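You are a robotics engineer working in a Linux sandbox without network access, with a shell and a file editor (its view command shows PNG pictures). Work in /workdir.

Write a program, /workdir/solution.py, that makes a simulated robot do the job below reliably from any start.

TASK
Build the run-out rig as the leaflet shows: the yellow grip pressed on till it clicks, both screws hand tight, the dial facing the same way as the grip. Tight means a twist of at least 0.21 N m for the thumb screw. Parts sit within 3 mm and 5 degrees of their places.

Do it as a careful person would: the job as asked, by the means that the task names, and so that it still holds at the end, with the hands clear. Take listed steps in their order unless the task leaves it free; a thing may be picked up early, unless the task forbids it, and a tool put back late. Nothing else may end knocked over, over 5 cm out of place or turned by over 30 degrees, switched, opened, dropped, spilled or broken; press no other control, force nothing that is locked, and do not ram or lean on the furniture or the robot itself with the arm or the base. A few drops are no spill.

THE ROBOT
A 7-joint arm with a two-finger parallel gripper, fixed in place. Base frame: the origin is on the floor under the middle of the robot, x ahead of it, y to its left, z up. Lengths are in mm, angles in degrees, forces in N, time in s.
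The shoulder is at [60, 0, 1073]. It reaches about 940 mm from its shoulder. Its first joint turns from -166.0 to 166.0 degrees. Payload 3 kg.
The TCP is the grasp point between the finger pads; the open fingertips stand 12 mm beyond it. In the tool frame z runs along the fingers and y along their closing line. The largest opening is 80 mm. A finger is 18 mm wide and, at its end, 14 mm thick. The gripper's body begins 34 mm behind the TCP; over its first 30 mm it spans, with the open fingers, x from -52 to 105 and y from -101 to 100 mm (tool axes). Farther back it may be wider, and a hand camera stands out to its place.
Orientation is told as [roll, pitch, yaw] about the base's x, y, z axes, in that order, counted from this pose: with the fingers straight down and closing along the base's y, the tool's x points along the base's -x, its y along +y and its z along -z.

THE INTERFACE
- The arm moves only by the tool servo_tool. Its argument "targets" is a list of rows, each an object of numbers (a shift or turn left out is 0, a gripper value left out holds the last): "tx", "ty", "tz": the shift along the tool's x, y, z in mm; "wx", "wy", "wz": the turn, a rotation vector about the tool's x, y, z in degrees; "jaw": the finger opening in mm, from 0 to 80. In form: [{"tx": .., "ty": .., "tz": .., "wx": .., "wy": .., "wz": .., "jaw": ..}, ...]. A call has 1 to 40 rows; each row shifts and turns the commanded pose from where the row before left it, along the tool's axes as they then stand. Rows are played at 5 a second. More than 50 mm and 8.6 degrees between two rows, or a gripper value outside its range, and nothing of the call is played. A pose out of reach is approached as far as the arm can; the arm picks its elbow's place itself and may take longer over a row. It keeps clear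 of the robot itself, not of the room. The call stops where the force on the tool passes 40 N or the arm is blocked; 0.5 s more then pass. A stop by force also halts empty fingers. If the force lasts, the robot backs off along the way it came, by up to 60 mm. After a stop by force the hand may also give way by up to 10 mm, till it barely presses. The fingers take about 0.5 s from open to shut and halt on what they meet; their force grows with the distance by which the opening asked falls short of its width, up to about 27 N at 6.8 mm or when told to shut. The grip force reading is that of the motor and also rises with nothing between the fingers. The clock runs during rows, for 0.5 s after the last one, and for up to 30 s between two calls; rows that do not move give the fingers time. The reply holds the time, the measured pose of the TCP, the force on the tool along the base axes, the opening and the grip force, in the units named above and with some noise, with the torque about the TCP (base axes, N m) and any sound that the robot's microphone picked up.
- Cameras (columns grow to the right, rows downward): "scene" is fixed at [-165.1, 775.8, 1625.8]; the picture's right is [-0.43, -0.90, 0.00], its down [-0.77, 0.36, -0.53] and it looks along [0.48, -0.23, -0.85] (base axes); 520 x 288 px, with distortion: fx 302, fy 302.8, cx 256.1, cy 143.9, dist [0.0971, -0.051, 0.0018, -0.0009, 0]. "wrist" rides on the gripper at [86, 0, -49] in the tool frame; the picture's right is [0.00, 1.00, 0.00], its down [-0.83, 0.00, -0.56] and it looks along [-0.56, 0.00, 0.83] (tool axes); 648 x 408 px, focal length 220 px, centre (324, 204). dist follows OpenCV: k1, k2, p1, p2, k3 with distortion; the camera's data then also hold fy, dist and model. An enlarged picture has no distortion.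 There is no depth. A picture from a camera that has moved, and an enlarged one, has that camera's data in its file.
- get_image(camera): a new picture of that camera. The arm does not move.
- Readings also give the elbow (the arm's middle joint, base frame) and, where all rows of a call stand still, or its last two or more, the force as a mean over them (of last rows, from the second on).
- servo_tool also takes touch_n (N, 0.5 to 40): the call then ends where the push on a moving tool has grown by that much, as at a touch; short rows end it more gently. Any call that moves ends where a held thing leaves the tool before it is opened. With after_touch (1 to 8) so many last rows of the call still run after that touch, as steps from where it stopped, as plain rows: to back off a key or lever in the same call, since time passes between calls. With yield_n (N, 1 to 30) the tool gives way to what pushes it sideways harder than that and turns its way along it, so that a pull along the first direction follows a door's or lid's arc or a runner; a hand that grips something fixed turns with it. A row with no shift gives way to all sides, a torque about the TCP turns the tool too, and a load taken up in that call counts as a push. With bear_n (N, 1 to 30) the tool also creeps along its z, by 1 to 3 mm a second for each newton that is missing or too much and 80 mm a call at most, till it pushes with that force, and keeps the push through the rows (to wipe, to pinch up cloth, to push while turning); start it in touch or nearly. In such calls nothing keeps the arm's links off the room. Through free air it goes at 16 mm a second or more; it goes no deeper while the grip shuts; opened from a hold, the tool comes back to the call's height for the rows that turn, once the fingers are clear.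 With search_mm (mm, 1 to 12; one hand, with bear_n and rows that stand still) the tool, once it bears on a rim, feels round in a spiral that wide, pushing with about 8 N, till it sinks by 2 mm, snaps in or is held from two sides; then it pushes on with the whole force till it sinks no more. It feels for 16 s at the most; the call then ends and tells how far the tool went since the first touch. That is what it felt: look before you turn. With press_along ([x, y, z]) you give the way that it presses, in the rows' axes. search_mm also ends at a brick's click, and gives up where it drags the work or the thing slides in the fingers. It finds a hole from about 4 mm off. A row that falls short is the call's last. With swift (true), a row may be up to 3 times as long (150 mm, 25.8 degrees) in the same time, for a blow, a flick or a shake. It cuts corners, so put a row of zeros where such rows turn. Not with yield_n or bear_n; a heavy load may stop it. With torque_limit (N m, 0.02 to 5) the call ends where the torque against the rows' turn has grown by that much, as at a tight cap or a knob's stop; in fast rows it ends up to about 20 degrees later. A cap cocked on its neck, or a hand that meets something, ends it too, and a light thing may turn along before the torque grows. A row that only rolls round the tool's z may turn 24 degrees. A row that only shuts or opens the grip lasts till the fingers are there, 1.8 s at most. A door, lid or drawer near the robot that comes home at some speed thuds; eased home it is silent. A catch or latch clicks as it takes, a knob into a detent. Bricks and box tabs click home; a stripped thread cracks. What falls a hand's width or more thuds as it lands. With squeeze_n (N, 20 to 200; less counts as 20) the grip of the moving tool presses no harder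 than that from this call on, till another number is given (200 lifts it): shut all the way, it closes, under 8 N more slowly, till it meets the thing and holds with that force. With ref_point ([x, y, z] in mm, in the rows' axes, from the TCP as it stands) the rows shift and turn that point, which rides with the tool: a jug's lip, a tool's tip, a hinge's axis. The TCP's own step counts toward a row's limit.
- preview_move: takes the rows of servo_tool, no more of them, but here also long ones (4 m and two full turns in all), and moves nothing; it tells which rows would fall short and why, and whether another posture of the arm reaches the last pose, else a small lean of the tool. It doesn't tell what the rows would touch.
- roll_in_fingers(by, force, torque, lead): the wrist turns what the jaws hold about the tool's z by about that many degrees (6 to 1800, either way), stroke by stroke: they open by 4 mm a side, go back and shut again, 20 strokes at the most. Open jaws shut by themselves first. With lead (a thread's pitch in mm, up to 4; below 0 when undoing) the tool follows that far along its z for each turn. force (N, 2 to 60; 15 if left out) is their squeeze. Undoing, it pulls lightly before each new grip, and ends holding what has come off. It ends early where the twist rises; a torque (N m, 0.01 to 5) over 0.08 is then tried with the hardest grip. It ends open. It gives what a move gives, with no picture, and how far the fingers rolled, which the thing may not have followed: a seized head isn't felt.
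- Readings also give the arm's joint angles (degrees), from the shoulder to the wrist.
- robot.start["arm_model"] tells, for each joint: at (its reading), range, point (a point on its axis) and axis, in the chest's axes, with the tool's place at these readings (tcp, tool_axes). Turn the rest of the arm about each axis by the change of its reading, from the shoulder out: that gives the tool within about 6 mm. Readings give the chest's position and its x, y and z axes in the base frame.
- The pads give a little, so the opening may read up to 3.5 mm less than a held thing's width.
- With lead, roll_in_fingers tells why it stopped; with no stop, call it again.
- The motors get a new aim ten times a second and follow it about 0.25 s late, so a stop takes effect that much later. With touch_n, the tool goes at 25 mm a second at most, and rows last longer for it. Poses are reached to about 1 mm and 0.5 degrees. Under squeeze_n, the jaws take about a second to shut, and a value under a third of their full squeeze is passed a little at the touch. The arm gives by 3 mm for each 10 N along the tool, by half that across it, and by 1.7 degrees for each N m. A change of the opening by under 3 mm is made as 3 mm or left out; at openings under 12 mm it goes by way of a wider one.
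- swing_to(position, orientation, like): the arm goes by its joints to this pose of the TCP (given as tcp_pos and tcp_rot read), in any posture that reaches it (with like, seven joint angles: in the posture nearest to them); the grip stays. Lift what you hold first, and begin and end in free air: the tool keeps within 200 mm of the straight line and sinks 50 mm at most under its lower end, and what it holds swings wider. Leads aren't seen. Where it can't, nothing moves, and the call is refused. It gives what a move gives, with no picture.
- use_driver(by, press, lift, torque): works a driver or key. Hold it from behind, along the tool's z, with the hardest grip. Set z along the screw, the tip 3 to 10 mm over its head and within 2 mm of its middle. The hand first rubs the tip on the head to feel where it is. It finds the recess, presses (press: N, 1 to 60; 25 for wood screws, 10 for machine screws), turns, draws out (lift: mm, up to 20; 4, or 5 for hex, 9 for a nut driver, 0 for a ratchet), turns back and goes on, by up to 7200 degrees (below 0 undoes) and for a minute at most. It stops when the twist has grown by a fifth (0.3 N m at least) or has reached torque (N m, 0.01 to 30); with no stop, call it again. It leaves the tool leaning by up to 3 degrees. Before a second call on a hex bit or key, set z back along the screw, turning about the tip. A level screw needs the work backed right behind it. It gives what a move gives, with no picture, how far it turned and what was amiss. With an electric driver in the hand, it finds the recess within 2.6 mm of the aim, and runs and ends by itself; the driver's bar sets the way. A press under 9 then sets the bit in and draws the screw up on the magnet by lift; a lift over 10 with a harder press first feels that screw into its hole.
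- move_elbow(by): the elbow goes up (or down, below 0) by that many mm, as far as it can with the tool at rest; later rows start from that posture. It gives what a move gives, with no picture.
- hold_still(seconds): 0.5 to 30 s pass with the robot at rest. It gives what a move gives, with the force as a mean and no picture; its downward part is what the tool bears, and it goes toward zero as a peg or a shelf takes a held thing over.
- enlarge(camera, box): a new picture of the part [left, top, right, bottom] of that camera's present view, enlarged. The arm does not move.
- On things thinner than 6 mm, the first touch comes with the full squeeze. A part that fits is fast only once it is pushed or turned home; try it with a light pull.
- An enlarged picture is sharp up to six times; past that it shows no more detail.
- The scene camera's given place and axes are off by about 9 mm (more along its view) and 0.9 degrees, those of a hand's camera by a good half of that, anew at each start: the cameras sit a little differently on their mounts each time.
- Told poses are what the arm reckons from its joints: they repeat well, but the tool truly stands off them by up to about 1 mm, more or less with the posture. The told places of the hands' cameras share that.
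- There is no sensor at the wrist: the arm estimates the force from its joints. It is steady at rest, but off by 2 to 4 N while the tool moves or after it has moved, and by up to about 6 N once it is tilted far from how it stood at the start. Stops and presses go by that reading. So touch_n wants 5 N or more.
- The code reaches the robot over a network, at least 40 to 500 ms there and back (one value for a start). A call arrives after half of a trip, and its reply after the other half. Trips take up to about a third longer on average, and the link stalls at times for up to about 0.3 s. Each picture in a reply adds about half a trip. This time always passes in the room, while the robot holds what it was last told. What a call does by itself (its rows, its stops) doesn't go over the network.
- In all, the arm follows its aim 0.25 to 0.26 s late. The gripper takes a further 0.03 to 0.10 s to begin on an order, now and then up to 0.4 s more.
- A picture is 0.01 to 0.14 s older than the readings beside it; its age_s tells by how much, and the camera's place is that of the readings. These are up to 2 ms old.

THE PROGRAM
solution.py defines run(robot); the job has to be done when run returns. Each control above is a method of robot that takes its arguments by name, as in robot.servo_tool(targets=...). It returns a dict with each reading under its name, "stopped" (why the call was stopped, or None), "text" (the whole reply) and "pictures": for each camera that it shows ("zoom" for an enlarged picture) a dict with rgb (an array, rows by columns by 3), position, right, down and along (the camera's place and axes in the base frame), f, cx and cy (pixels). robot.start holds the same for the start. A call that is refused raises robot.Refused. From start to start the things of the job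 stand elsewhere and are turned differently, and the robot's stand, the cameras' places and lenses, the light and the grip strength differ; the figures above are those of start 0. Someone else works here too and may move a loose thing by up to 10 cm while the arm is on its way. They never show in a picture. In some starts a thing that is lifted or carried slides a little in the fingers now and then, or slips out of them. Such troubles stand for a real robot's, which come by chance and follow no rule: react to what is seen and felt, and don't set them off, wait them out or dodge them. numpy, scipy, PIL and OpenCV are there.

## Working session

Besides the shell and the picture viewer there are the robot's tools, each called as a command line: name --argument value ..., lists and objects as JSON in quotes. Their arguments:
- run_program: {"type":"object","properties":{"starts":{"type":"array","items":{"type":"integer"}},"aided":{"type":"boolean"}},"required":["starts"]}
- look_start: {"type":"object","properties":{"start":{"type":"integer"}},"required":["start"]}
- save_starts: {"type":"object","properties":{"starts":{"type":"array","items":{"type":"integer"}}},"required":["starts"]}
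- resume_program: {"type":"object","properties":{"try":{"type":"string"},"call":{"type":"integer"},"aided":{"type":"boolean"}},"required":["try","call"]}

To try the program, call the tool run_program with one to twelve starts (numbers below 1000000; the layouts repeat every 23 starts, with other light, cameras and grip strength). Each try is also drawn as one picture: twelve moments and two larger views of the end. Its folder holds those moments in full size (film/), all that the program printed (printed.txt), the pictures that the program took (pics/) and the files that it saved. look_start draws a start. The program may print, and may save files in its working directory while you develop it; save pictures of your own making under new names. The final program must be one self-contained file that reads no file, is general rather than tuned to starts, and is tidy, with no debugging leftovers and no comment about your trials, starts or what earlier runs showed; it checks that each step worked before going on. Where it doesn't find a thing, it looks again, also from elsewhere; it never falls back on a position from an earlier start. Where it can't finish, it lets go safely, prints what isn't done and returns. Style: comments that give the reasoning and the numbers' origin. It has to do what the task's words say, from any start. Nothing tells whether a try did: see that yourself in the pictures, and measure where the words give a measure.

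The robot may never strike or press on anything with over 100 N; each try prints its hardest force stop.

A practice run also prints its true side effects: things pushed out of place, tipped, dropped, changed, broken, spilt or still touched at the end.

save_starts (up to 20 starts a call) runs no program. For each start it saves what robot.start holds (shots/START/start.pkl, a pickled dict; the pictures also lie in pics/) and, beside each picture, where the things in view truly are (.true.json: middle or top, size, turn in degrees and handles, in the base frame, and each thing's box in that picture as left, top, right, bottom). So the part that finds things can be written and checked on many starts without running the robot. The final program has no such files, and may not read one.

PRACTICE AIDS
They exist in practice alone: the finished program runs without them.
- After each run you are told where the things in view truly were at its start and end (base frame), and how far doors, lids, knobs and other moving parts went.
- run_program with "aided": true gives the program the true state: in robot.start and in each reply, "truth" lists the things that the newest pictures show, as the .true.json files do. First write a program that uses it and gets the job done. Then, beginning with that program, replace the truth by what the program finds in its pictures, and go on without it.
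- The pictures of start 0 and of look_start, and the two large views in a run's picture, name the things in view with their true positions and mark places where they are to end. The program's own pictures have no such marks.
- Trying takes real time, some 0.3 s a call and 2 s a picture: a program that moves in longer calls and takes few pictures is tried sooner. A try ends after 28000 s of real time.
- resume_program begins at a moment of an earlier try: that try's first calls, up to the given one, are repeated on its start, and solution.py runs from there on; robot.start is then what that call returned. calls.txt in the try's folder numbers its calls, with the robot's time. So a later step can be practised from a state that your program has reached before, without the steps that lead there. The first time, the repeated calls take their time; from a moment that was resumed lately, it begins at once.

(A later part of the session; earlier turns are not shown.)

```bash
cd /workdir; cat dev/tools.py | head -80; ls runs/038_start106/pics | head -8; python3 -c "
from PIL import Image; import glob
print({Image.open(f).size for f in glob.glob('runs/038_start106/pics/*.png')})"; cat dev/det.py; ps aux --sort=-rss | head -8
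```

```text
import glob, json, os, sys, pickle
for _f in sorted(glob.glob('/workdir/src/[a-y]_*.py')): exec(compile(open(_f).read(), _f, 'exec'))
np.set_printoptions(precision=2, suppress=True, linewidth=170)
def load(f, fix=np.eye(4)):
    c={a:(np.array(b) if isinstance(b,list) else b) for a,b in json.load(open(f[:-3]+'json')).items()}
    c['rgb']=cv2.imread(f)[:,:,::-1]; v=View(c,fix); v.file=f; return v
def pics(run, kind='zoom'): return sorted(glob.glob(f'/workdir/runs/{run}/pics/*_{kind}.png'))
def overlay(view, items, k=2, crop=None):
    im=cv2.resize(view.rgb[:,:,::-1],None,fx=k,fy=k,interpolation=cv2.INTER_CUBIC)
    for shape,T in items:
        _,px,_=view.edges(shape,T)
        for u,v in (px+.5)*k-.5: cv2.circle(im,(int(round(u*16)),int(round(v*16))),14,(255,0,255),-1,cv2.LINE_AA,4)
    return im
def sheet(ims, cols, out='/workdir/pics/m.png'):
    H=max(i.shape[0] for i in ims); W=max(i.shape[1] for i in ims); rows=(len(ims)+cols-1)//cols
    M=np.zeros((rows*H,cols*W,3),np.uint8)
    for k,im in enumerate(ims): M[k//cols*H:k//cols*H+im.shape[0],k%cols*W:k%cols*W+im.shape[1]]=im
    cv2.imwrite(out,M)
def rectify(view, T, x0,x1,y0,y1, k=10, grid=5):
    xs=x0+(np.arange(int((x1-x0)*k))+.5)/k; ys=y1-(np.arange(int((y1-y0)*k))+.5)/k
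    P=np.stack([*np.meshgrid(xs,ys),np.zeros((len(ys),len(xs)))],-1)
    im=cv2.remap(view.rgb[:,:,::-1].copy(),view.project(carry(T,P)).astype(np.float32),None,cv2.INTER_CUBIC)
    if grid:
        for x in np.arange(np.ceil(x0/grid)*grid,x1,grid):
            for y in np.arange(np.ceil(y0/grid)*grid,y1,grid):
                cv2.circle(im,(int((x-x0)*k),int((y1-y)*k)),2 if x==0 or y==0 else 1,(255,0,255),-1)
            if x%(2*grid)==0: cv2.putText(im,f'{x:.0f}',(int((x-x0)*k)-6,10),0,.35,(0,255,255),1)
        for y in np.arange(np.ceil(y0/grid)*grid,y1,grid):
            if y%(2*grid)==0: cv2.putText(im,f'{y:.0f}',(0,int((y1-y)*k)+4),0,.35,(0,255,255),1)
    return im
def truth(run): 
    d={}
    for t in json.load(open(f'/workdir/runs/{run}/truth0.json')): d[(t['name'],tuple(t['centre']))]=t
    return list(d.values())
RUNS=[f'010_start{s}' for s in (0,1,2,26,4,5,6,7,8,32)]+[f'011_start{s}' for s in range(10,18)]
NAMES={'rig base':BASE,'vee block':VEE,'end stop':STOP,'test bar':BAR,'bridge pillar':PILLAR,'gauge bridge':BRIDGE,'brass bush':BUSH,'dial gauge':DIAL,'turning grip':GRIP,'thumb screw':SCREW,'dial block':BLACK_BLOCK,'pillar block':WHITE_BLOCK,'leaflet':LEAFLET}
def survey(run):
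    log=json.load(open(f'/workdir/runs/{run}/log.json')); V=[load(f) for f in pics(run)]
    return [v for v,l in zip(V,log) if l[0]=='s'],[v for v,l in zip(V,log) if l[0]=='c']
def calibrated(run):
    S,C=survey(run); d=pickle.load(open(f'/tmp/scene_{run}.pkl','rb')); sc=Scene(); sc.tones,sc.outline,fix=d[-3:]
    for v in S+C: v.pose=v.told@fix
    return S,C,sc,d[:-3]
def zooms(run):
    """All enlarged pictures of a logged run by call number, as Arm.picture makes them (without the mount fix)."""
    import re
    calls=[int(l.split()[0]) for l in open(f'/workdir/runs/{run}/calls.txt') if l.split()[-1]=='enlarge']
    P={}
    for l in open(f'/workdir/runs/{run}/log.txt'):
        m=re.match(r'\[(\d+)\] +\. .* p \[([^\]]*)\]',l)
        if m: P[int(m[1])]=np.array(eval(m[2]))
    class Z_(dict):
        def __missing__(s,n):
            v=load(files[n]); p=P[max(k for k in P if k<n)]
            v.told[:3,3]=p+v.told[:3,:3]@-inv(CAMERA)[:3,3]; v.pose=v.told.copy(); v.tool=v.told@inv(CAMERA)
            v.blockers=[(PALM,v.tool),*((FINGER,T) for T in finger_poses(v.tool,80))]; s[n]=v; return v
    files=dict(zip(calls,pics(run))); z=Z_(); z.calls=[c for c in calls if c in files]; return z
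def state(run,name='t00'):
    d=pickle.load(open(f'/workdir/runs/{run}/{name}.pkl','rb')); sc=Scene(); sc.tones,sc.outline=d['tones'],d['outline']; sc.height_doubt=.5
    for t,(p,s) in zip(sc.things,d['things']): t.pose,t.seat=p,s
    return sc,d['fix'],d['call']
000_scene.json
000_scene.png
000_wrist.json
000_wrist.png
004_zoom.json
004_zoom.png
006_zoom.json
006_zoom.png
{(520, 288), (648, 408)}
exec(open('/workdir/dev/tools.py').read())
import time
def alltruth(run):
    s=int(run.split('start')[1]); d={}
    for t in json.load(open(f'/workdir/shots/{s}/pics/000_scene.true.json'))['things']+truth(run): d[(t['name'],tuple(t['centre']))]=t
    return list(d.values())
for run in [RUNS[int(a)] for a in sys.argv[1:]]:
    S,C=survey(run); tr=alltruth(run); sc=Scene(); sc.learn_table(S); out=[]; t00=time.time()
    fix=pickle.load(open(f'/tmp/scene_{run}.pkl','rb'))[-1]
    for v in S+C: v.pose=v.told@fix
    for th in sc.things:
        t0=time.time(); f=sc.search(th,S) if th.kind is not BAR else sc.rate(th,[sc.all(WHITE_BLOCK)[0].pose@shift(x,0,4) for x in (-75,75)],S)
        if not f or f[0][0]<(1.05 if th.kind is not BAR else 0.7): f=sc.search(th,S,True)
        if not f: out.append(f'{th.kind.name}:NONE'); continue
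        th.pose=f[0][1].pose
        c=[t for t in tr if NAMES[t['name']] is th.kind]
        e=min([np.linalg.norm(th.middle-t['centre']) for t in c],default=-1)
        nxt=[m for m,r in f if np.linalg.norm(carry(r.pose,th.kind.middle)-th.middle)>25]
        
        if f[0][0]<1.2 or e>4 or time.time()-t0>8 or (nxt and nxt[0]>1.05 and (th is sc.all(th.kind)[-1])): out.append(f'{th.kind.name[:5]}:{f[0][0]:.2f}/{f[0][1].support:.2f}/{nxt[0] if nxt else 0:.2f} e{e:.0f}{"!!!" if e>6 else ""} {time.time()-t0:.0f}s')
    print(run,round(time.time()-t00),' | '.join(out),flush=True)
    pickle.dump([(t.kind.name,t.pose) for t in sc.things]+[sc.tones,sc.outline,fix],open(f'/tmp/scene_{run}.pkl','wb'))
    sheet([overlay(v,sc.blockers(),1) for v in S],3,f'/tmp/det_{run}.png')
USER       PID %CPU %MEM    VSZ   RSS TTY      STAT START   TIME COMMAND
root         1  0.3  0.3  67472 15072 ?        S<Ll Dec26   4:15 /process_api --firecracker-init --addr 0.0.0.0:2024 --max-ws-buffer-size 32768 --block-local-connections --log-vsock-port 5002 --control-vsock-port 5001 --listen-vsock-port 2024 --tcp-readiness-only --auth-required
agent     8390  0.0  0.1   7112  4224 ?        R    10:12   0:00 ps aux --sort=-rss
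agent      443  0.0  0.0   5944  3444 ?        Ss   Dec26   0:00 bash /dev/fd/3
agent     8391  0.0  0.0   7696  3216 ?        S    10:12   0:00 head -8
agent     8381  0.0  0.0   5944  3188 ?        S    10:12   0:00 bash /dev/fd/3
agent     8382  0.0  0.0   5684  2700 ?        S    10:12   0:00 bash /dev/fd/3
```

```bash
cd /workdir; sed -n 140,303p src/e_scene.py; cat src/f_reach.py
```

```text
        inward = unit((np.roll(self.outline, -1, 0) - self.outline) @ [[0, 1], [-1, 0]])
        return (points[..., :2] @ inward.T - (self.outline * inward).sum(1)).min(-1)

    def guesses(self, thing, views, rest, relief, on_top):
        """Rough poses in one way of lying, with scores: a search over places and headings."""
        kind, blockers = thing.kind, self.blockers(thing)
        core = carry(rest, kind.core)
        rest = shift(-core[0], -core[1]) @ rest
        step = np.clip(kind.radius / 14, 3, 15)
        low, high = self.outline.min(0), self.outline.max(0)
        cells = np.mgrid[low[0]:high[0]:step, low[1]:high[1]:step].reshape(2, -1).T
        cells = np.c_[cells, relief.under(cells)]
        level = (relief.under(cells, 2) < cells[:, 2] + 1) & (cells[:, 2] < TABLE + 45)
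        cells = cells[(cells[:, 2] > TABLE + 1) & level if on_top else cells[:, 2] <= TABLE + 1]
        spots = cells + core[2] * Z
        share = np.array([view.sample(view.coloured(kind.colour, self.tones, 11), view.project(spots))
                          * view.inside(view.project(spots), 8) for view in views]) / 255
        keep = np.flatnonzero(share.max(0) > 0.4)
        # The floor beyond the table's edge has the colours of the large things, which stand well inside it.
        keep = keep[self.inset(cells[keep]) > (60 if kind in FIXTURES else 12 - kind.radius / 3)]
        seen = np.array([view.unhidden(spots[keep], blockers) for view in views]).reshape(len(views), -1)
        cells = cells[keep[(share[:, keep] * seen).sum(0) > 0.3 * np.maximum(seen.sum(0), 1)]]

        upright = abs(rest[2, 2]) > 0.99
        headings = [0] if upright and not kind.period else np.arange(0, kind.period if upright else 360, 12)
        tiles = np.unique(np.floor(cells[:, :2] / (30 * step)), axis=0, return_inverse=True)[1].ravel()
        out = []
        for tile in np.unique(tiles):
            places = cells[tiles == tile]
            middle = places.mean(0)
            near = nearest_views(views, middle)
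            scores = np.array([[1, 0.5, 0.6] @ self.scores(kind, shift(*middle) @ turn(Z, yaw) @ rest,
                                                           places - middle, near[:2], step) for yaw in headings])
            for _ in range(2):
                k, i = np.unravel_index(scores.argmax(), scores.shape)
                out.append((scores[k, i], shift(*places[i]) @ turn(Z, headings[k]) @ rest, step))
                scores[:, np.linalg.norm(places - places[i], axis=1) < 6 * step] = 0
        return [g for g in out if g[0] > 0]

    def narrow(self, thing, T, views, step):
        """A rough pose, improved on ever finer grids."""
        kind, blockers, swing = thing.kind, self.blockers(thing), 6.0
        while step > 2:
            step = min(step / 2, 6)
            offsets = step * np.mgrid[-8:9, -8:9, 0:1].reshape(3, -1).T
            poses = [about(carry(T, kind.middle), turn(Z, k * swing)) @ T for k in (0, -0.5, 0.5, -1, 1)]
            scores = np.array([[1, 0.1, 0.3] @ self.scores(kind, P, offsets, views, step, blockers) for P in poses])
            k, i = np.unravel_index((scores - 1e-3 * np.linalg.norm(offsets, axis=1)).argmax(), scores.shape)
            T, swing = shift(*offsets[i]) @ poses[k], swing / 2
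        return T

    def scores(self, kind, T, offsets, views, step, blockers=()):
        """For the part at T, moved by each offset: the shares of its edges that show within
        about step mm, of its bulk that has its colour, and of its surroundings that are table."""
        corners = carry(T, kind.corners)
        ways = np.linspace(0, 2 * np.pi, 12, endpoint=False)
        ways = (3 + 1.5 * step) * np.c_[np.cos(ways), np.sin(ways)]
        rim = cv2.convexHull((corners[:, None, :2] + ways).reshape(-1, 2).astype(np.float32))[:, 0]
        rim = np.vstack([rim, rim[:1]])
        run = np.r_[0, np.cumsum(np.linalg.norm(np.diff(rim, axis=0), axis=1))]
        marks = np.linspace(0, run[-1], 40, endpoint=False)
        halo = np.c_[np.interp(marks, run, rim[:, 0]), np.interp(marks, run, rim[:, 1]), np.full(40, TABLE)]
        bulk = carry(T, kind.bulk)
        sums, counts = np.outer([0, 0, 3.0], np.ones(len(offsets))), np.full((3, len(offsets)), 5.0)
        for view in views:
            scale = view.f / np.linalg.norm(T[:3, 3] - view.eye)
            points, _, normals = (a[::1 + len(a) // 80] for a in view.edges(kind, T, blockers))
            layer = np.round(np.arctan2(normals[:, 1], normals[:, 0]) * 8 / np.pi).astype(int) % 8
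            tests = ((points, view.directed(int(np.ceil(0.6 * step * scale))), layer),
                     (bulk[view.unhidden(bulk, blockers)], view.coloured(kind.colour, self.tones)),
                     (halo[view.unhidden(halo, [(kind, T), *blockers])], view.coloured("table", self.tones)))
            for k, (cloud, image, *index) in enumerate(tests):
                pixels = view.project(cloud + offsets[:, None])
                inside = view.inside(pixels)
                sums[k] += (view.sample(image, pixels, *index) * inside).sum(1) / 255
                counts[k] += inside.sum(1)
        return sums / counts

    def impossible(self, thing, T):
        """Whether the thing at T would be off the table, or inside another one."""
        points = carry(T, thing.kind.bulk)
        return self.inset(points.mean(0)) < 1 or any(kind.contains(carry(inv(pose), points), -1).mean() > 0.25
                                                     for kind, pose in self.blockers(thing))

    def search(self, thing, views, thorough=False):
        """Poses that the thing may have, as (merit, fit), the likeliest first.

        A thorough search also tries its unusual ways of lying and the tops of flat things.
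        """
        kind, blockers = thing.kind, self.blockers(thing)
        relief = Relief(t for t in self.known(thing) if t.kind in (*FIXTURES, BRIDGE))
        cases = itertools.product(kind.rests, (False, True)) if thorough else [(kind.rests[0], False)]
        guesses = [g for rest, on_top in cases for g in self.guesses(thing, views, rest, relief, on_top)]
        guesses = [(T, step) for _, T, step in ranked(guesses) if not self.impossible(thing, T)][:60]
        # The search took no account of what the known things hide, which wrongs a part that lies against one.
        guesses = sorted(guesses, key=lambda g: -np.dot([1, 0.5, 0.6], self.scores(
            kind, g[0], np.zeros((1, 3)), nearest_views(views, g[0][:3, 3]), g[1], blockers)[:, 0]))[:5]
        heights = [0]
        if kind in FIXTURES:    # till the camera is calibrated, they seem higher or lower by more than one fit bridges
            guesses, heights = guesses[:3], [0, -8, 8, -16, 16] if self.height_doubt > 1 else [0]
        found = self.rate(thing, [self.narrow(thing, shift(z=dz) @ T, nearest_views(views, T[:3, 3]), step)
                                  for T, step in guesses for dz in heights], views)
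        if found and kind in (BASE, *HOLDERS):      # only pins and holes tell their sides apart
            sides = [found[0][1].pose @ turn(Z, a) for a in range(0, 360, 90 if kind is BASE else 180)]
            return self.rate(thing, sides, views)
        return found

    def follow(self, thing, T, views):
        """The thing's best (merit, fit) at T or within 20 mm of it."""
        return self.rate(thing, [T, self.narrow(thing, T, nearest_views(views, T[:3, 3]), 5)], views)[0]

    def lowered(self, kind, T, views, relief, reach, step):
        """The part in the attitude of T, let down onto the likeliest place within reach mm; as (score, pose)."""
        grid = np.mgrid[-reach:reach + 1:step, -reach:reach + 1:step, 0:1].reshape(3, -1).T
        points = carry(T, kind.hull)
        grid[:, 2] = (relief.under(points + grid[:, None]) - points[:, 2]).max(1)
        level = np.median(grid[:, 2]) * Z
        scores = [1, 0.3, 0] @ self.scores(kind, shift(*level) @ T, grid - level, views, step)
        return scores.max(), shift(*grid[scores.argmax()]) @ T

    def lean(self, thing, poses, views):
        """Like rate, for a part that may lean on others and be tilted from these poses by 20 degrees."""
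        kind, relief, dice = thing.kind, Relief(self.known(thing)), np.random.default_rng(0)
        for spread, step, keep in ((8, 4, 10), (5, 2.5, 8), (2.5, 1.5, 6)):
            tries = [[about(carry(T, kind.middle), turn(wobble, spread)) @ T
                      for wobble in [0 * Z, *dice.normal(size=(20 + 60 // len(poses), 3))]] for T in poses]
            found = [ranked(self.lowered(kind, T, views, relief, 3 * step, step) for T in family)[0]
                     for family in tries]
            poses = [T for _, T in ranked(found)[:keep]]
        return self.rate(thing, poses, views, free=True)

    def tumbled(self, thing, views, spot, reach):
        """Like search, for a part that may lean in any attitude on what is within reach mm of a spot."""
        kind, relief, dice = thing.kind, Relief(self.known(thing)), np.random.default_rng(0)
        # Half of the trial attitudes are quite random, half are near the part's own ways of lying.
        turns = [frame(*R.T, (0, 0, 0)) for R in Rotation.from_quat(dice.normal(size=(700, 4))).as_matrix()]
        turns += [turn(Z, dice.uniform(0, 360)) @ turn(dice.normal(size=3), 14) @ rest
                  for rest in itertools.islice(itertools.cycle(kind.rests), 700)]
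        poses = [shift(*spot - carry(T, kind.middle)) @ T for T in turns[::1 if kind.period else 2]
                 if kind is not BRIDGE or T[2, 2] > 0]     # the bridge is the same either way up
        found = ranked(self.lowered(kind, T, views, relief, reach, np.clip(kind.radius / 7, 4.5, 8)) for T in poses)
        return self.lean(thing, [T for _, T in found[:16]], views)

    def rate(self, thing, poses, views, free=False):
        """Fits the thing from each pose; gives (merit, fit) pairs, the best first.

        Unless it is free or askew, it keeps the height and the tilt at which it rests.
        """
        kind, blockers, found = thing.kind, self.blockers(thing), []
        for T in poses:
            bulk = carry(T, kind.bulk)
            framed = {view: view.inside(view.project(bulk)) for view in views}
            near = [view for view in views if framed[view].mean() > 0.1]
            doubt = [3, 5, 5] if free or Thing(kind, T).askew else [self.height_doubt, 0.05, 0.05]
            result = fit(kind, T, near, [5, 5, *doubt, 5], 3.5 if free else 2.5, blockers)
            _, colour, clear = self.scores(kind, result.pose, np.zeros((1, 3)), near, 2.5, blockers)[:, 0]
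            gap = carry(result.pose, kind.corners)[:, 2].min() - TABLE
            if gap < 2 and kind not in FIXTURES:    # the table's height is better known than the fit's
                result.pose = shift(z=-gap) @ result.pose
            # A pose that is mostly hidden is borne out by a few chance edges.
            bare = max([view.unhidden(bulk[framed[view]], blockers).mean() for view in near], default=0)
            merit = ((result.support + result.proof) / 2 + 0.3 * colour + 0.3 * clear) * min(1, bare / 0.4)
            found.append((merit - 0.5 * (kind not in FIXTURES and self.impossible(thing, result.pose)), result))
        return ranked(found)


# ---------------------------------------------------------------- the arm's reach and room

TOOL_DOWN = frame(-X, Y, -Z)
CAMERA = shift(86, 0, -48.5) @ turn((-26.83, -26.81, 87.07), 1.0)     # in the tool frame, as drawn
FRAME = np.array([648.0, 408.0])                                      # its picture's size

# The hand in the tool frame, as far as it was seen in pictures of it.
HAND = Shape("hand").block((-22, 22), (-102, 102), (-60, -34)).block((-31, 31), (-102, 102), (-110, -58))
HAND.block((-53, -28), (-18, 18), (-83, -46)).rod(45, -170, -110).block((-30, 30), (-89, 89), (-152, -110))
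HAND.solid([(96, -49), (73, -62), (28, -88), (28, -102), (88, -86), (111, -70)], -14, 14, FACING_FRONT)
PALM = Shape("palm").block((-30, 30), (-102, 102), (-60, -32))
FINGER = Shape("finger").block((-9, 9), (0, 14.5), (-35, 10.5)).block((-11, 11), (12, 26), (-35, -20))
HAND_SKIN, FINGER_SKIN = HAND.skin(12), FINGER.skin(4)


def finger_poses(tool, width):
    return [tool @ turn(Z, a) @ shift(y=width / 2) for a in (0, 180)]


def finger_room(relief, poses, widths, within):
    rooms = []
    for side in (1, -1):
        finger = poses.copy()
        finger[:, :3, 3] += side * np.reshape(widths, (-1, 1)) / 2 * poses[:, :3, 1]
        rooms.append(relief.room(finger, FINGER_SKIN * (1, side, 1), within))
    return np.minimum(*rooms)


def dot(a, b):
    return (a * b).sum(-1, keepdims=True)


class Linkage:
    """The arm's geometry, taken from the robot's own model of it."""

    def __init__(self, start):
        model = start["arm_model"]
        point, axis = np.array(model["point"]), np.array(model["axis"])
        self.shoulder = point[1] + start["chest position"]
        self.limits = np.array(model["range"], float)
        self.upper = (point[3] - point[1]) @ axis[2]
        self.fore = (point[5] - point[3]) @ axis[4]
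        self.crank = np.linalg.norm(point[3] - point[1] - self.upper * axis[2])     # the elbow's offset
        self.tool = (model["tcp"] - point[5]) @ axis[6]
        self.side = np.linalg.norm(model["tcp"] - point[5] - self.tool * axis[6])   # the wrist's offset

    def forward(self, q):
        """Tool poses for rows of joint angles, and the middles of balls that cover the arm."""
        frames = [np.eye(3)]
        for k, axis in enumerate("zyzyzyz"):
            frames.append(frames[-1] @ Rotation.from_euler(axis, q[:, k:k + 1], degrees=True).as_matrix())
        upper, fore, hand = frames[3], frames[4], frames[6]
        elbow = self.shoulder + upper @ (self.crank, 0, self.upper)
        wrist = elbow + fore @ (-self.crank, 0, self.fore)
        poses = np.tile(np.eye(4), (len(q), 1, 1))
        poses[:, :3, :3], poses[:, :3, 3] = frames[7], wrist + hand @ (-self.side, 0, self.tool)
        balls = [wrist + hand @ p for p in [(0, 0, 0), (0, 65, 0), (0, -65, 0), (-self.side, 0, 0)]]
        balls += [wrist + s * (elbow - wrist) + side * hand[..., 1] for s in (0.3, 0.6, 1) for side in (-40, 40)]
        return poses, np.stack(balls, 1)

    def inverse(self, poses):
        """The easiest elbow-up posture for each tool pose, and its strain (inf: out of reach).

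        With the last joint's angle given, the others follow in closed form; it is tried in steps.
        """
        q7 = np.arange(self.limits[6, 0] + 16, self.limits[6, 1] - 15, 5.0)[:, None]
        x, y, z, tcp = np.moveaxis(poses[:, None, :3], -1, 0)
        c, s = np.cos(np.radians(q7)), np.sin(np.radians(q7))
        axis6 = x * s + y * c
        span = tcp - self.tool * z + self.side * (x * c - y * s) - self.shoulder
        far, way = np.linalg.norm(span, axis=-1, keepdims=True), unit(span)
        a, b = np.hypot(self.upper, self.crank), np.hypot(self.fore, self.crank)
        bend = np.arccos(np.clip((far ** 2 - a * a - b * b) / (2 * a * b), -1, 1))
        q4 = bend + np.arctan2(self.crank, self.upper) + np.arctan2(self.crank, self.fore)
        dip = np.arcsin(a * np.sin(bend) / far) + np.arctan2(self.crank, self.fore)
        across = axis6 - dot(axis6, way) * way
        sway = -dot(axis6, way) / np.tan(dip) / (np.linalg.norm(across, axis=-1, keepdims=True) + 1e-9)
        lower = unit(np.cross(way, across))
        sag = sway * unit(across) - np.sign(lower[..., 2:]) * np.sqrt(np.clip(1 - sway ** 2, 0, 1)) * lower
        axis5, axis4 = way * np.cos(dip) + sag * np.sin(dip), np.cross(way, sag)
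        axis3 = axis5 * np.cos(q4) - np.cross(axis4, axis5) * np.sin(q4)
        lean = np.where(dot(axis3, np.cross(axis4, Z)) < 0, -1, 1)
        ahead = unit(lean * axis3 * (1, 1, 0))

        def turned(first, second, axis):
            return np.arctan2(dot(np.cross(first, second), axis), dot(first, second))

        q = np.degrees(np.concatenate([np.arctan2(ahead[..., 1:2], ahead[..., :1]),
                                       lean * np.arccos(np.clip(axis3[..., 2:], -1, 1)),
                                       turned(np.cross(Z, ahead), axis4, axis3), q4, turned(axis4, axis6, axis5),
                                       turned(axis5, z, axis6), np.radians(q7) + 0 * q4], -1))
        room = np.minimum(q - self.limits[:, 0], self.limits[:, 1] - q)
        bend = np.degrees(bend[..., 0])
        # Strain grows with a swung-out elbow, a twisted or straight wrist, a joint near its end
        # and an arm near its full stretch.
        strain = (5 * axis4[..., 2] ** 2 + (q[..., 2] / 120) ** 2 + (q[..., 4] / 130) ** 2
                  + 3 * np.clip(1 - q[..., 5] / 22, 0, 1.5) ** 2
                  + 2 * np.square(np.clip(1 - room / 25, 0, 1)).sum(-1) + 3 * np.clip(1 - bend / 40, 0, 1) ** 2)
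        strain[(np.abs(sway[..., 0]) > 1) | (room.min(-1) < 6) | (bend < 11) | (np.abs(axis4[..., 2]) > 0.7)] = np.inf
        best = np.arange(len(poses)), strain.argmin(1)
        return q[best], strain[best]

    def arm_room(self, relief, q):
        balls = self.forward(q)[1]
        return (balls[..., 2] - np.maximum(relief.under(balls, 45) + 65, relief.under(balls, 70) + 40)).min(1)

    def cost(self, relief, poses, widths):
        """What it costs to come straight down to each pose with the fingers open round widths.

        Gives the costs (inf: impossible) and the widest gap beside each finger that keeps room.
        """
        costs, gaps = np.full(len(poses), np.inf), np.zeros(len(poses))
        todo = np.flatnonzero((poses[:, 2, 2] < -0.3) & (np.abs(poses[:, 2, 1]) < 0.3))
        todo = todo[carry_all(poses[todo], np.vstack([HAND.corners, FINGER.corners]))[..., 2].min(1) > TABLE]
        todo = todo[finger_room(relief, poses[todo], widths[todo] + 5, 1) > 0.8]
        todo = todo[relief.room(poses[todo], HAND_SKIN, 6) > 4]
        poses, widths = poses[todo], widths[todo]
        q, strain = self.inverse(poses)
        arm_room = self.arm_room(relief, q) if len(q) else strain
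        strain = np.where(arm_room < 10, np.inf, strain + self.inverse(shift(z=70) @ poses)[1])
        tight = 1.0 * (relief.room(poses, HAND_SKIN, 14) < 9) + 1.0 * (arm_room < 40)
        gap, pinch = np.full(len(todo), 2.5), np.full(len(todo), 2.5)
        for side, within, price in ((3.5, 2, 1.2), (5, 3, 0.4), (9, 4, 0)):
            clear = finger_room(relief, poses, widths + 2 * side, within) > 0.8
            gap[clear], pinch[clear] = side, price
        # Upright fingers that close on a level line grip and press most truly.
        posture = 2.5 * (1 + poses[:, 2, 2]) + 8 * np.abs(poses[:, 2, 1])
        costs[todo], gaps[todo] = 0.5 * strain + tight + pinch + posture, gap
        return costs, gaps
```

```bash
cd /workdir; cat src/g_plan.py; cat dev/plan.py; ls /tmp/scene_* | head -30
```

```text
# ---------------------------------------------------------------- choosing grasps

class Transfer:
    """One carry: the tool's pose in the part, the part's width there, its goal, and the opening to let go with."""

    def __init__(self, grasp, width, goal, release, final, cost):
        self.grasp, self.width, self.goal, self.release = grasp, width, goal, min(80.0, release)
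        self.final, self.cost = final, cost


def levelled(tools):
    """The tool poses, with closing lines that slope by 17 to 40 degrees turned to a slope of 12."""
    line, out = tools[:, :3, 1], tools.copy()
    slope = np.degrees(np.arcsin(np.clip(line[:, 2:], -1, 1)))
    excess = np.where((np.abs(slope) > 17) & (np.abs(slope) < 40), slope - 12 * np.sign(slope), 0)
    out[:, :3, :3] = Rotation.from_rotvec(excess * unit(np.cross(Z, line)), degrees=True).as_matrix() @ tools[:, :3, :3]
    return out


class Planner:
    """Finds the next carry of a part, by way of a free spot on the table if one grasp can't do."""

    REGRASP = 3.0       # what setting a part down and taking it anew costs, on the scale of Linkage.cost

    def __init__(self, linkage, scene):
        self.linkage, self.scene = linkage, scene

    def relief(self, thing, pose):
        return Relief([*self.scene.known(thing), Thing(thing.kind, pose)])

    def approaches(self, relief, tools, widths, askew):
        """Costs, finger gaps and tool poses for these grasps.

        A part that lies askew is met by fingers that are more level and open wider; they square it as they shut.
        """
        if not askew:
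            return (*self.linkage.cost(relief, tools, widths), tools)
        tools, extras = levelled(tools), np.array([0, 4, 8])
        costs, gaps = np.transpose([self.linkage.cost(relief, tools, np.minimum(widths + 2 * extra, 70))
                                    for extra in extras], (1, 2, 0))
        best = np.arange(len(tools)), (costs + 0.1 * extras).argmin(1)
        return costs[best], (gaps + extras)[best], tools

    def options(self, thing, poses, run_up=None, askew=False):
        """For each grasp: the least cost over these equivalent poses, that pose, and the finger gap."""
        grasps, widths, _ = thing.kind.grasps
        relief, widths = self.relief(thing, poses[0]), np.tile(widths, len(poses))
        costs, gaps, tools = self.approaches(relief, (poses[:, None] @ grasps).reshape(-1, 4, 4), widths, askew)
        if run_up is not None:
            ok = np.isfinite(costs)
            costs[ok] = np.maximum(costs[ok], self.linkage.cost(relief, shift(*run_up) @ tools[ok], widths[ok])[0])
        best = costs.reshape(len(poses), -1).argmin(0)
        pick = best * len(grasps) + np.arange(len(grasps))
        return costs[pick], poses[best], gaps[pick]

    def seatings(self, thing, seats, run_up):
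        """The options at the part's seats, without the grasps that can't fit it."""
        kind = thing.kind
        grasps, _, penalties = kind.grasps
        each = [self.options(thing, kind.twins(seat), run_up) for seat, _ in seats]
        costs = np.array([cost + extra for (cost, _, _), (_, extra) in zip(each, seats)])
        best = costs.argmin(0), np.arange(len(grasps))
        cost = np.where(penalties < SPARE, costs[best], np.inf)
        way_in = np.array([seats[0][0]] + ([] if run_up is None else [shift(*run_up) @ seats[0][0]]))
        if Relief(self.scene.loose(thing)).room(way_in, kind.hull, 3).min() < 3:
            cost += np.inf
        sight = np.degrees(np.arccos(unit((grasps @ CAMERA)[:, :3, 3])[:, 2]))
        if kind in (SCREW, DIAL):
            # The camera has to see the long tip past the head, yet not square from the side,
            # whence it can't tell how far off the tip is.
            cost += np.where(sight < 25, np.inf, np.clip(sight - 60, 0, None) / 15)
        if kind is GRIP:    # seen along its axis, it doesn't show how it is tilted
            cost += np.clip(np.abs(sight - 90) - 65, 0, None) / 8
        if kind is BAR:     # it shouldn't point straight at the camera
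            cost += np.clip(30 - np.linalg.norm((grasps @ CAMERA)[:, :2, 3], axis=1), 0, None) / 10
        return cost, np.array([e[1] for e in each])[best], np.array([e[2] for e in each])[best]

    def free_spot(self, thing):
        """A place on the table that is easy to reach and far from everything else."""
        relief = Relief(self.scene.known(thing))
        free = cv2.distanceTransform((relief.height < TABLE + 1).astype(np.uint8), cv2.DIST_L2, 5)
        low, high = self.scene.outline.min(0), self.scene.outline.max(0)
        spots = np.mgrid[low[0]:high[0]:10, low[1]:high[1]:10, TABLE:TABLE + 1].reshape(3, -1).T
        room = np.minimum(np.minimum(free[relief.cells(spots)], self.scene.inset(spots) + 10), 140)
        far = np.linalg.norm((spots - self.linkage.shoulder)[:, :2], axis=1)
        away = np.linalg.norm(spots - self.scene.base.middle, axis=1)
        return spots[(room - 0.3 * np.clip(np.abs(far - 570) - 70, 0, None) - 0.06 * away).argmax()]

    def stages(self, thing):
        """The ways to lay the part on a free spot, each as its equivalent poses."""
        kind, spot = thing.kind, self.free_spot(thing)
        places = [shift(*spot) @ turn(Z, heading(spot - self.linkage.shoulder))]
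        if kind is BAR:     # slanting fingertips reach below it, so it is let go just over the table
            places = [shift(z=5) @ places[0]]
        if kind in (GRIP, BUSH, STOP, VEE):     # these are so low that the hand can turn them only on a raised place
            places += [block.pose @ shift(x, 0, height) for block in self.scene.known()
                       for holder, x, height in ((BLACK_BLOCK, -42, 42), (BLACK_BLOCK, 28, 42), (WHITE_BLOCK, -49, 30))
                       if block.kind is holder]
        for place, rest in itertools.product(places, kind.rests):
            upright = abs(rest[2, 2]) > 0.99
            for yaw in [0] if upright and not kind.period else range(0, kind.period if upright else 360, 90):
                yield kind.twins(place @ turn(Z, yaw) @ rest, 45 if upright else 180)

    def transfer(self, thing, seats, run_up=None):
        """The first carry of the cheapest way to one of the seats, given as (pose, extra cost).

        With no seats, it is a carry to a free spot.
        """
        grasps, widths, penalties = thing.kind.grasps

        def link(a, b):
            return (a[0] + b[0] + penalties).min()

        start, goal = self.options(thing, thing.kind.twins(thing.pose), askew=thing.askew), None
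        if np.isinf(start[0].min()):
            return None
        if seats:
            goal = self.seatings(thing, seats, run_up)
            ends, togo = [goal], [0.0]
            if link(start, goal) > start[0].min() + goal[0].min() + self.REGRASP + 0.5:
                stages = [self.options(thing, poses) for poses in self.stages(thing)]
                ends, togo = ends + stages, np.r_[0, np.full(len(stages), np.inf)]
                links = self.REGRASP + np.array([[link(stage, end) for end in ends] for stage in stages])
                for _ in range(4):      # turning a low part over takes up to four changes of grasp
                    togo[1:] = (links + togo).min(1)
        else:
            ends = [self.options(thing, poses) for poses in self.stages(thing)]
            togo = [0.0] * len(ends)
        totals = [link(start, end) + rest for end, rest in zip(ends, togo)]
        if np.isinf(min(totals)):
            return None
        end = ends[np.argmin(totals)]
        k = (start[0] + end[0] + penalties).argmin()
        twin = inv(thing.pose) @ start[1][k]
        return Transfer(twin @ grasps[k], widths[k], end[1][k] @ inv(twin), widths[k] + 2 * end[2][k], end is goal,
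                        min(totals))

    def hindrance(self, part, seats, run_up):
        """The carry that gets out of the way what keeps a part from being fitted, as (thing, transfer)."""
        scene, spots = self.scene, (part.middle, seats[0][0][:3, 3])

        def is_free():
            return self.transfer(part, seats, run_up) is not None

        neighbours = sorted(scene.loose(part), key=lambda t: min(map(t.distance, spots)))[:6]
        for k, other in enumerate(neighbours):
            gone = dict.fromkeys(t for t in neighbours[:k] if t.kind not in HOLDERS and t.kind is not BAR)
            with scene.supposing(gone):
                if gone and is_free():
                    break
                with scene.supposing({other: None}):
                    if not is_free():
                        continue
            spot = min(spots, key=other.distance)
            riders = [] if other.kind in HOLDERS else scene.riders(other)
            bearers = [t for t in scene.loose() if t.kind in HOLDERS and other in scene.riders(t)]
            for thing in riders or [other] + bearers:
                if thing.kind in HOLDERS:
                    thing, plan = self.make_way(thing, part, partial(self.nudge, thing, other, spot, gone, is_free))
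                else:
                    plan = self.transfer(thing, [])
                if plan:
                    return thing, plan
        return None

    def make_way(self, block, part, nudge):
        """The nudge of a block, or else the carry of a neighbour that hems it in, as (thing, transfer)."""
        small = [t for t in self.scene.loose(part, *self.scene.riders(block)) if t.kind not in HOLDERS]
        small = sorted(small, key=lambda t: block.distance(t.middle))[:3]
        for k in range(len(small) + 1):
            with self.scene.supposing(dict.fromkeys(small[:k])):
                plan = nudge()
            if plan:
                return (small[k - 1], self.transfer(small[k - 1], [])) if k else (block, plan)
        return block, None

    def nudge(self, block, offender, spot, gone, is_free):
        """A drag of a holder block that takes the offender (itself or a rider) far enough from a spot.

        A block has to end within 50 mm and 30 degrees of where it stood.
        """
        scene, (grasps, widths, penalties) = self.scene, block.kind.grasps
        train, block.home = [block, *scene.riders(block)], block.pose if block.home is None else block.home
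        relief, skin = Relief(scene.known(*train)), block.kind.skin(6) + Z
        middle = carry(block.home, block.kind.middle)
        goals = [about(middle, shift(*carry(turn(Z, way), 45 * X)) @ turn(Z, yaw)) @ block.home
                 for way in range(0, 360, 30) for yaw in (0, -12, 12, -25, 25)]
        goals = [G for G in goals if not near(G, block.pose, 8, 6)
                 and relief.room(np.array([on_table(between(block.pose, G, s)) for s in (0.5, 1)]), skin, 3).min() > 0]
        points = carry(inv(block.pose) @ offender.pose, offender.kind.bulk)
        goals.sort(key=lambda G: -np.linalg.norm(carry(G, points) - spot, axis=1).min())
        start = self.options(block, block.pose[None])

        def dragged(G):
            return {t: G @ inv(block.pose) @ t.pose for t in train}

        # A drag that would do even if it fell somewhat short comes first.
        for share, goal in itertools.product((0.87, 1), goals[:10]):
            with scene.supposing(dragged(goal)):
                end = self.options(block, goal[None])
            costs = start[0] + end[0] + penalties
            k = costs.argmin()
            with scene.supposing({**dragged(between(block.home, goal, share)), **gone}):
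                if np.isfinite(costs[k]) and is_free():
                    return Transfer(grasps[k], widths[k], goal, widths[k] + 2 * end[2][k], False, costs[k])
        return None

    def shove(self, thing):
        """A push with the shut fingers that slides a part to where they can take it, as (tool, shift); or None."""
        kind, others, best = thing.kind, Relief(self.scene.known(thing)), (np.inf, None)
        if np.isfinite(self.options(thing, kind.twins(thing.pose), askew=thing.askew)[0].min()):
            return None     # what is lacking is not a grasp
        relief, hull = self.relief(thing, thing.pose), carry(thing.pose, kind.hull)
        middle, tips = carry(thing.pose, kind.bulk).mean(0), carry_all(np.array(finger_poses(UP, 0)), FINGER.corners)
        for bearing in range(0, 360, 15):
            way, tools = carry(turn(Z, bearing), X), []
            # A side of the fingertips meets the part low down, on the line through its middle.
            for yaw, tilt in itertools.product(range(0, 360, 90), (0, 20, -20, 40)):
                tool = turn(Z, bearing + yaw) @ turn(Y, tilt) @ TOOL_DOWN
                level = hull[:, 2].min() + 3.3 - carry(tool, tips)[..., 2].min()
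                line = np.array([shift(*(*middle[:2], level) - back * way) @ tool for back in range(10, 110, 3)])
                clear = np.flatnonzero(finger_room(Relief([thing]), line, 5, 3) > 0)
                tools.append(line[clear[0] if len(clear) else -1])
            tools = np.array(tools)
            costs = self.linkage.cost(relief, tools, np.zeros(len(tools)))[0]
            for length in range(10, 130, 10):
                move = shift(*length * way)
                costs = np.maximum(costs, self.linkage.cost(others, move @ tools, np.zeros(len(tools)))[0])
                if (np.isinf(costs.min()) or others.room((move @ thing.pose)[None], kind.hull, 0)[0] < -2
                        or self.scene.inset(middle + length * way) < 50):
                    break
                if length % 30 == 0 and costs.min() + length / 30 < best[0]:
                    cost = (self.options(thing, kind.twins(move @ thing.pose))[0] + kind.grasps[2]).min()
                    cost += costs.min() + length / 30
                    best = min(best, (cost, (tools[costs.argmin()], move)), key=lambda b: b[0])
        return best[1]

    def resting_place(self, thing, held, width):
        """A pose on a free spot in which to lay a part down just as it is held; None if there is none."""
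        spot, best = self.free_spot(thing), (np.inf, None)
        relief = Relief(self.scene.known(thing))
        for rest in thing.kind.rests:
            poses = np.array([shift(*spot) @ turn(Z, yaw) @ T for yaw in range(0, 360, 20)
                              for T in thing.kind.twins(rest, 10)])
            costs = self.linkage.cost(relief, shift(z=3) @ poses @ inv(held), np.full(len(poses), width))[0]
            best = min(best, (costs.min(), poses[costs.argmin()]), key=lambda b: b[0])
        return best[1]

    def twist(self, thing, grasps, width, swing):
        """The best of the grasps from which the hand can swing over a range of angles about the part's z axis."""
        turns = np.array([thing.pose @ turn(Z, a) for a in np.linspace(*swing, 1 + int(np.ceil(np.ptp(swing) / 12)))])
        poses = (turns @ np.array(grasps)[:, None]).reshape(-1, 4, 4)
        costs = self.linkage.cost(Relief(self.scene.known(thing)), poses, np.full(len(poses), width))[0]
        costs = costs.reshape(len(grasps), -1).max(1)
        q7 = self.linkage.inverse(poses)[0][:, 6].reshape(len(grasps), -1)
        costs[(np.abs(np.diff(q7)) > 90).any(1)] = np.inf       # it would pass the last joint's end
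        return grasps[costs.argmin()] if np.isfinite(costs.min()) else None
exec(open('/workdir/dev/tools.py').read())
import time
class R: start=pickle.load(open('/workdir/shots/0/start.pkl','rb')); Refused=Exception
def tilt(T): return round(angle(T[:3,2],-Z))
for run in [RUNS[int(a)] for a in sys.argv[1:]]:
    job=Job(R); sc=job.scene
    try: job.arm.linkage=job.planner.linkage=Linkage(pickle.load(open(f'/workdir/shots/{int(run[9:])%23}/start.pkl','rb')))
    except Exception as e: print(e)
    d=pickle.load(open(f'/workdir/dev/scenes/scene_{run}.pkl','rb')); sc.tones,sc.outline,fix=d[-3:]
    for t,(n,p) in zip(sc.things,d): t.pose=p
    B=sc.base.pose; out=[]; t0=time.time()
    for step in STEPS:
        o=step.name.split()[-1][:4]
        for k in range(6):
            try: th,tr=job.next_carry(step)
            except Setback as e:
                o+=' NONE'; th=[t for t in sc.all(step.kind) if t.seat is None][0]; th.pose=B@step.seat; break
            o+=f' {"" if th.kind is step.kind else th.kind.name}{tilt(th.pose@tr.grasp)}>{tilt(tr.goal@tr.grasp)}({tr.cost:.1f})'; mv=tr.goal@inv(th.pose)
            for r in sc.riders(th): r.pose=mv@r.pose
            if th.kind in HOLDERS: o+=f'{to_six(inv(th.pose)@tr.goal)}'
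            th.pose=tr.goal
            if tr.final: break
        th.seat=inv(B)@th.pose; job.fitted[step]=th
        if ' 0>0(0' not in o and ' 0>0(1' not in o: out.append(o)
        if step.kind is GRIP:
            g=job.planner.twist(th,[T @ shift(z=9) @ turn(Y, a) @ TOOL_DOWN for T in GRIP.twins(UP) for a in range(0, 360, 10)],30,(0,0))
            if g is None or tilt(th.pose@g): out.append(f'SETTLE {g is not None and tilt(th.pose@g)}')
        if step is STEPS[9]:
            for s in STEPS[8:10]:
                if job.planner.twist(job.fitted[s],[shift(z=85) @ turn(Z, a) @ TOOL_DOWN for a in range(0, 360, 20)],28,(-110,110)) is None: out.append('NO TIGHTEN')
        if step.kind is DIAL:
            sw=-heading(th.seat[:3,0]); gs=[shift(0, -4, 78) @ turn(Z, a) @ TOOL_DOWN for a in (90, -90)]
            out.append(f'turn {sw:.0f} '+str([job.planner.twist(th,gs,56,(0,sw*k)) is not None for k in (1,.5,0)]))
    print(run[9:],round(time.time()-t0),'|'.join(out),flush=True)
/tmp/scene_010_start0.pkl
/tmp/scene_010_start1.pkl
/tmp/scene_010_start2.pkl
/tmp/scene_010_start26.pkl
/tmp/scene_010_start32.pkl
/tmp/scene_010_start4.pkl
/tmp/scene_010_start5.pkl
/tmp/scene_010_start6.pkl
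/tmp/scene_010_start7.pkl
/tmp/scene_010_start8.pkl
/tmp/scene_011_start10.pkl
/tmp/scene_011_start11.pkl
/tmp/scene_011_start12.pkl
/tmp/scene_011_start13.pkl
/tmp/scene_011_start14.pkl
/tmp/scene_011_start15.pkl
/tmp/scene_011_start16.pkl
/tmp/scene_011_start17.pkl
```

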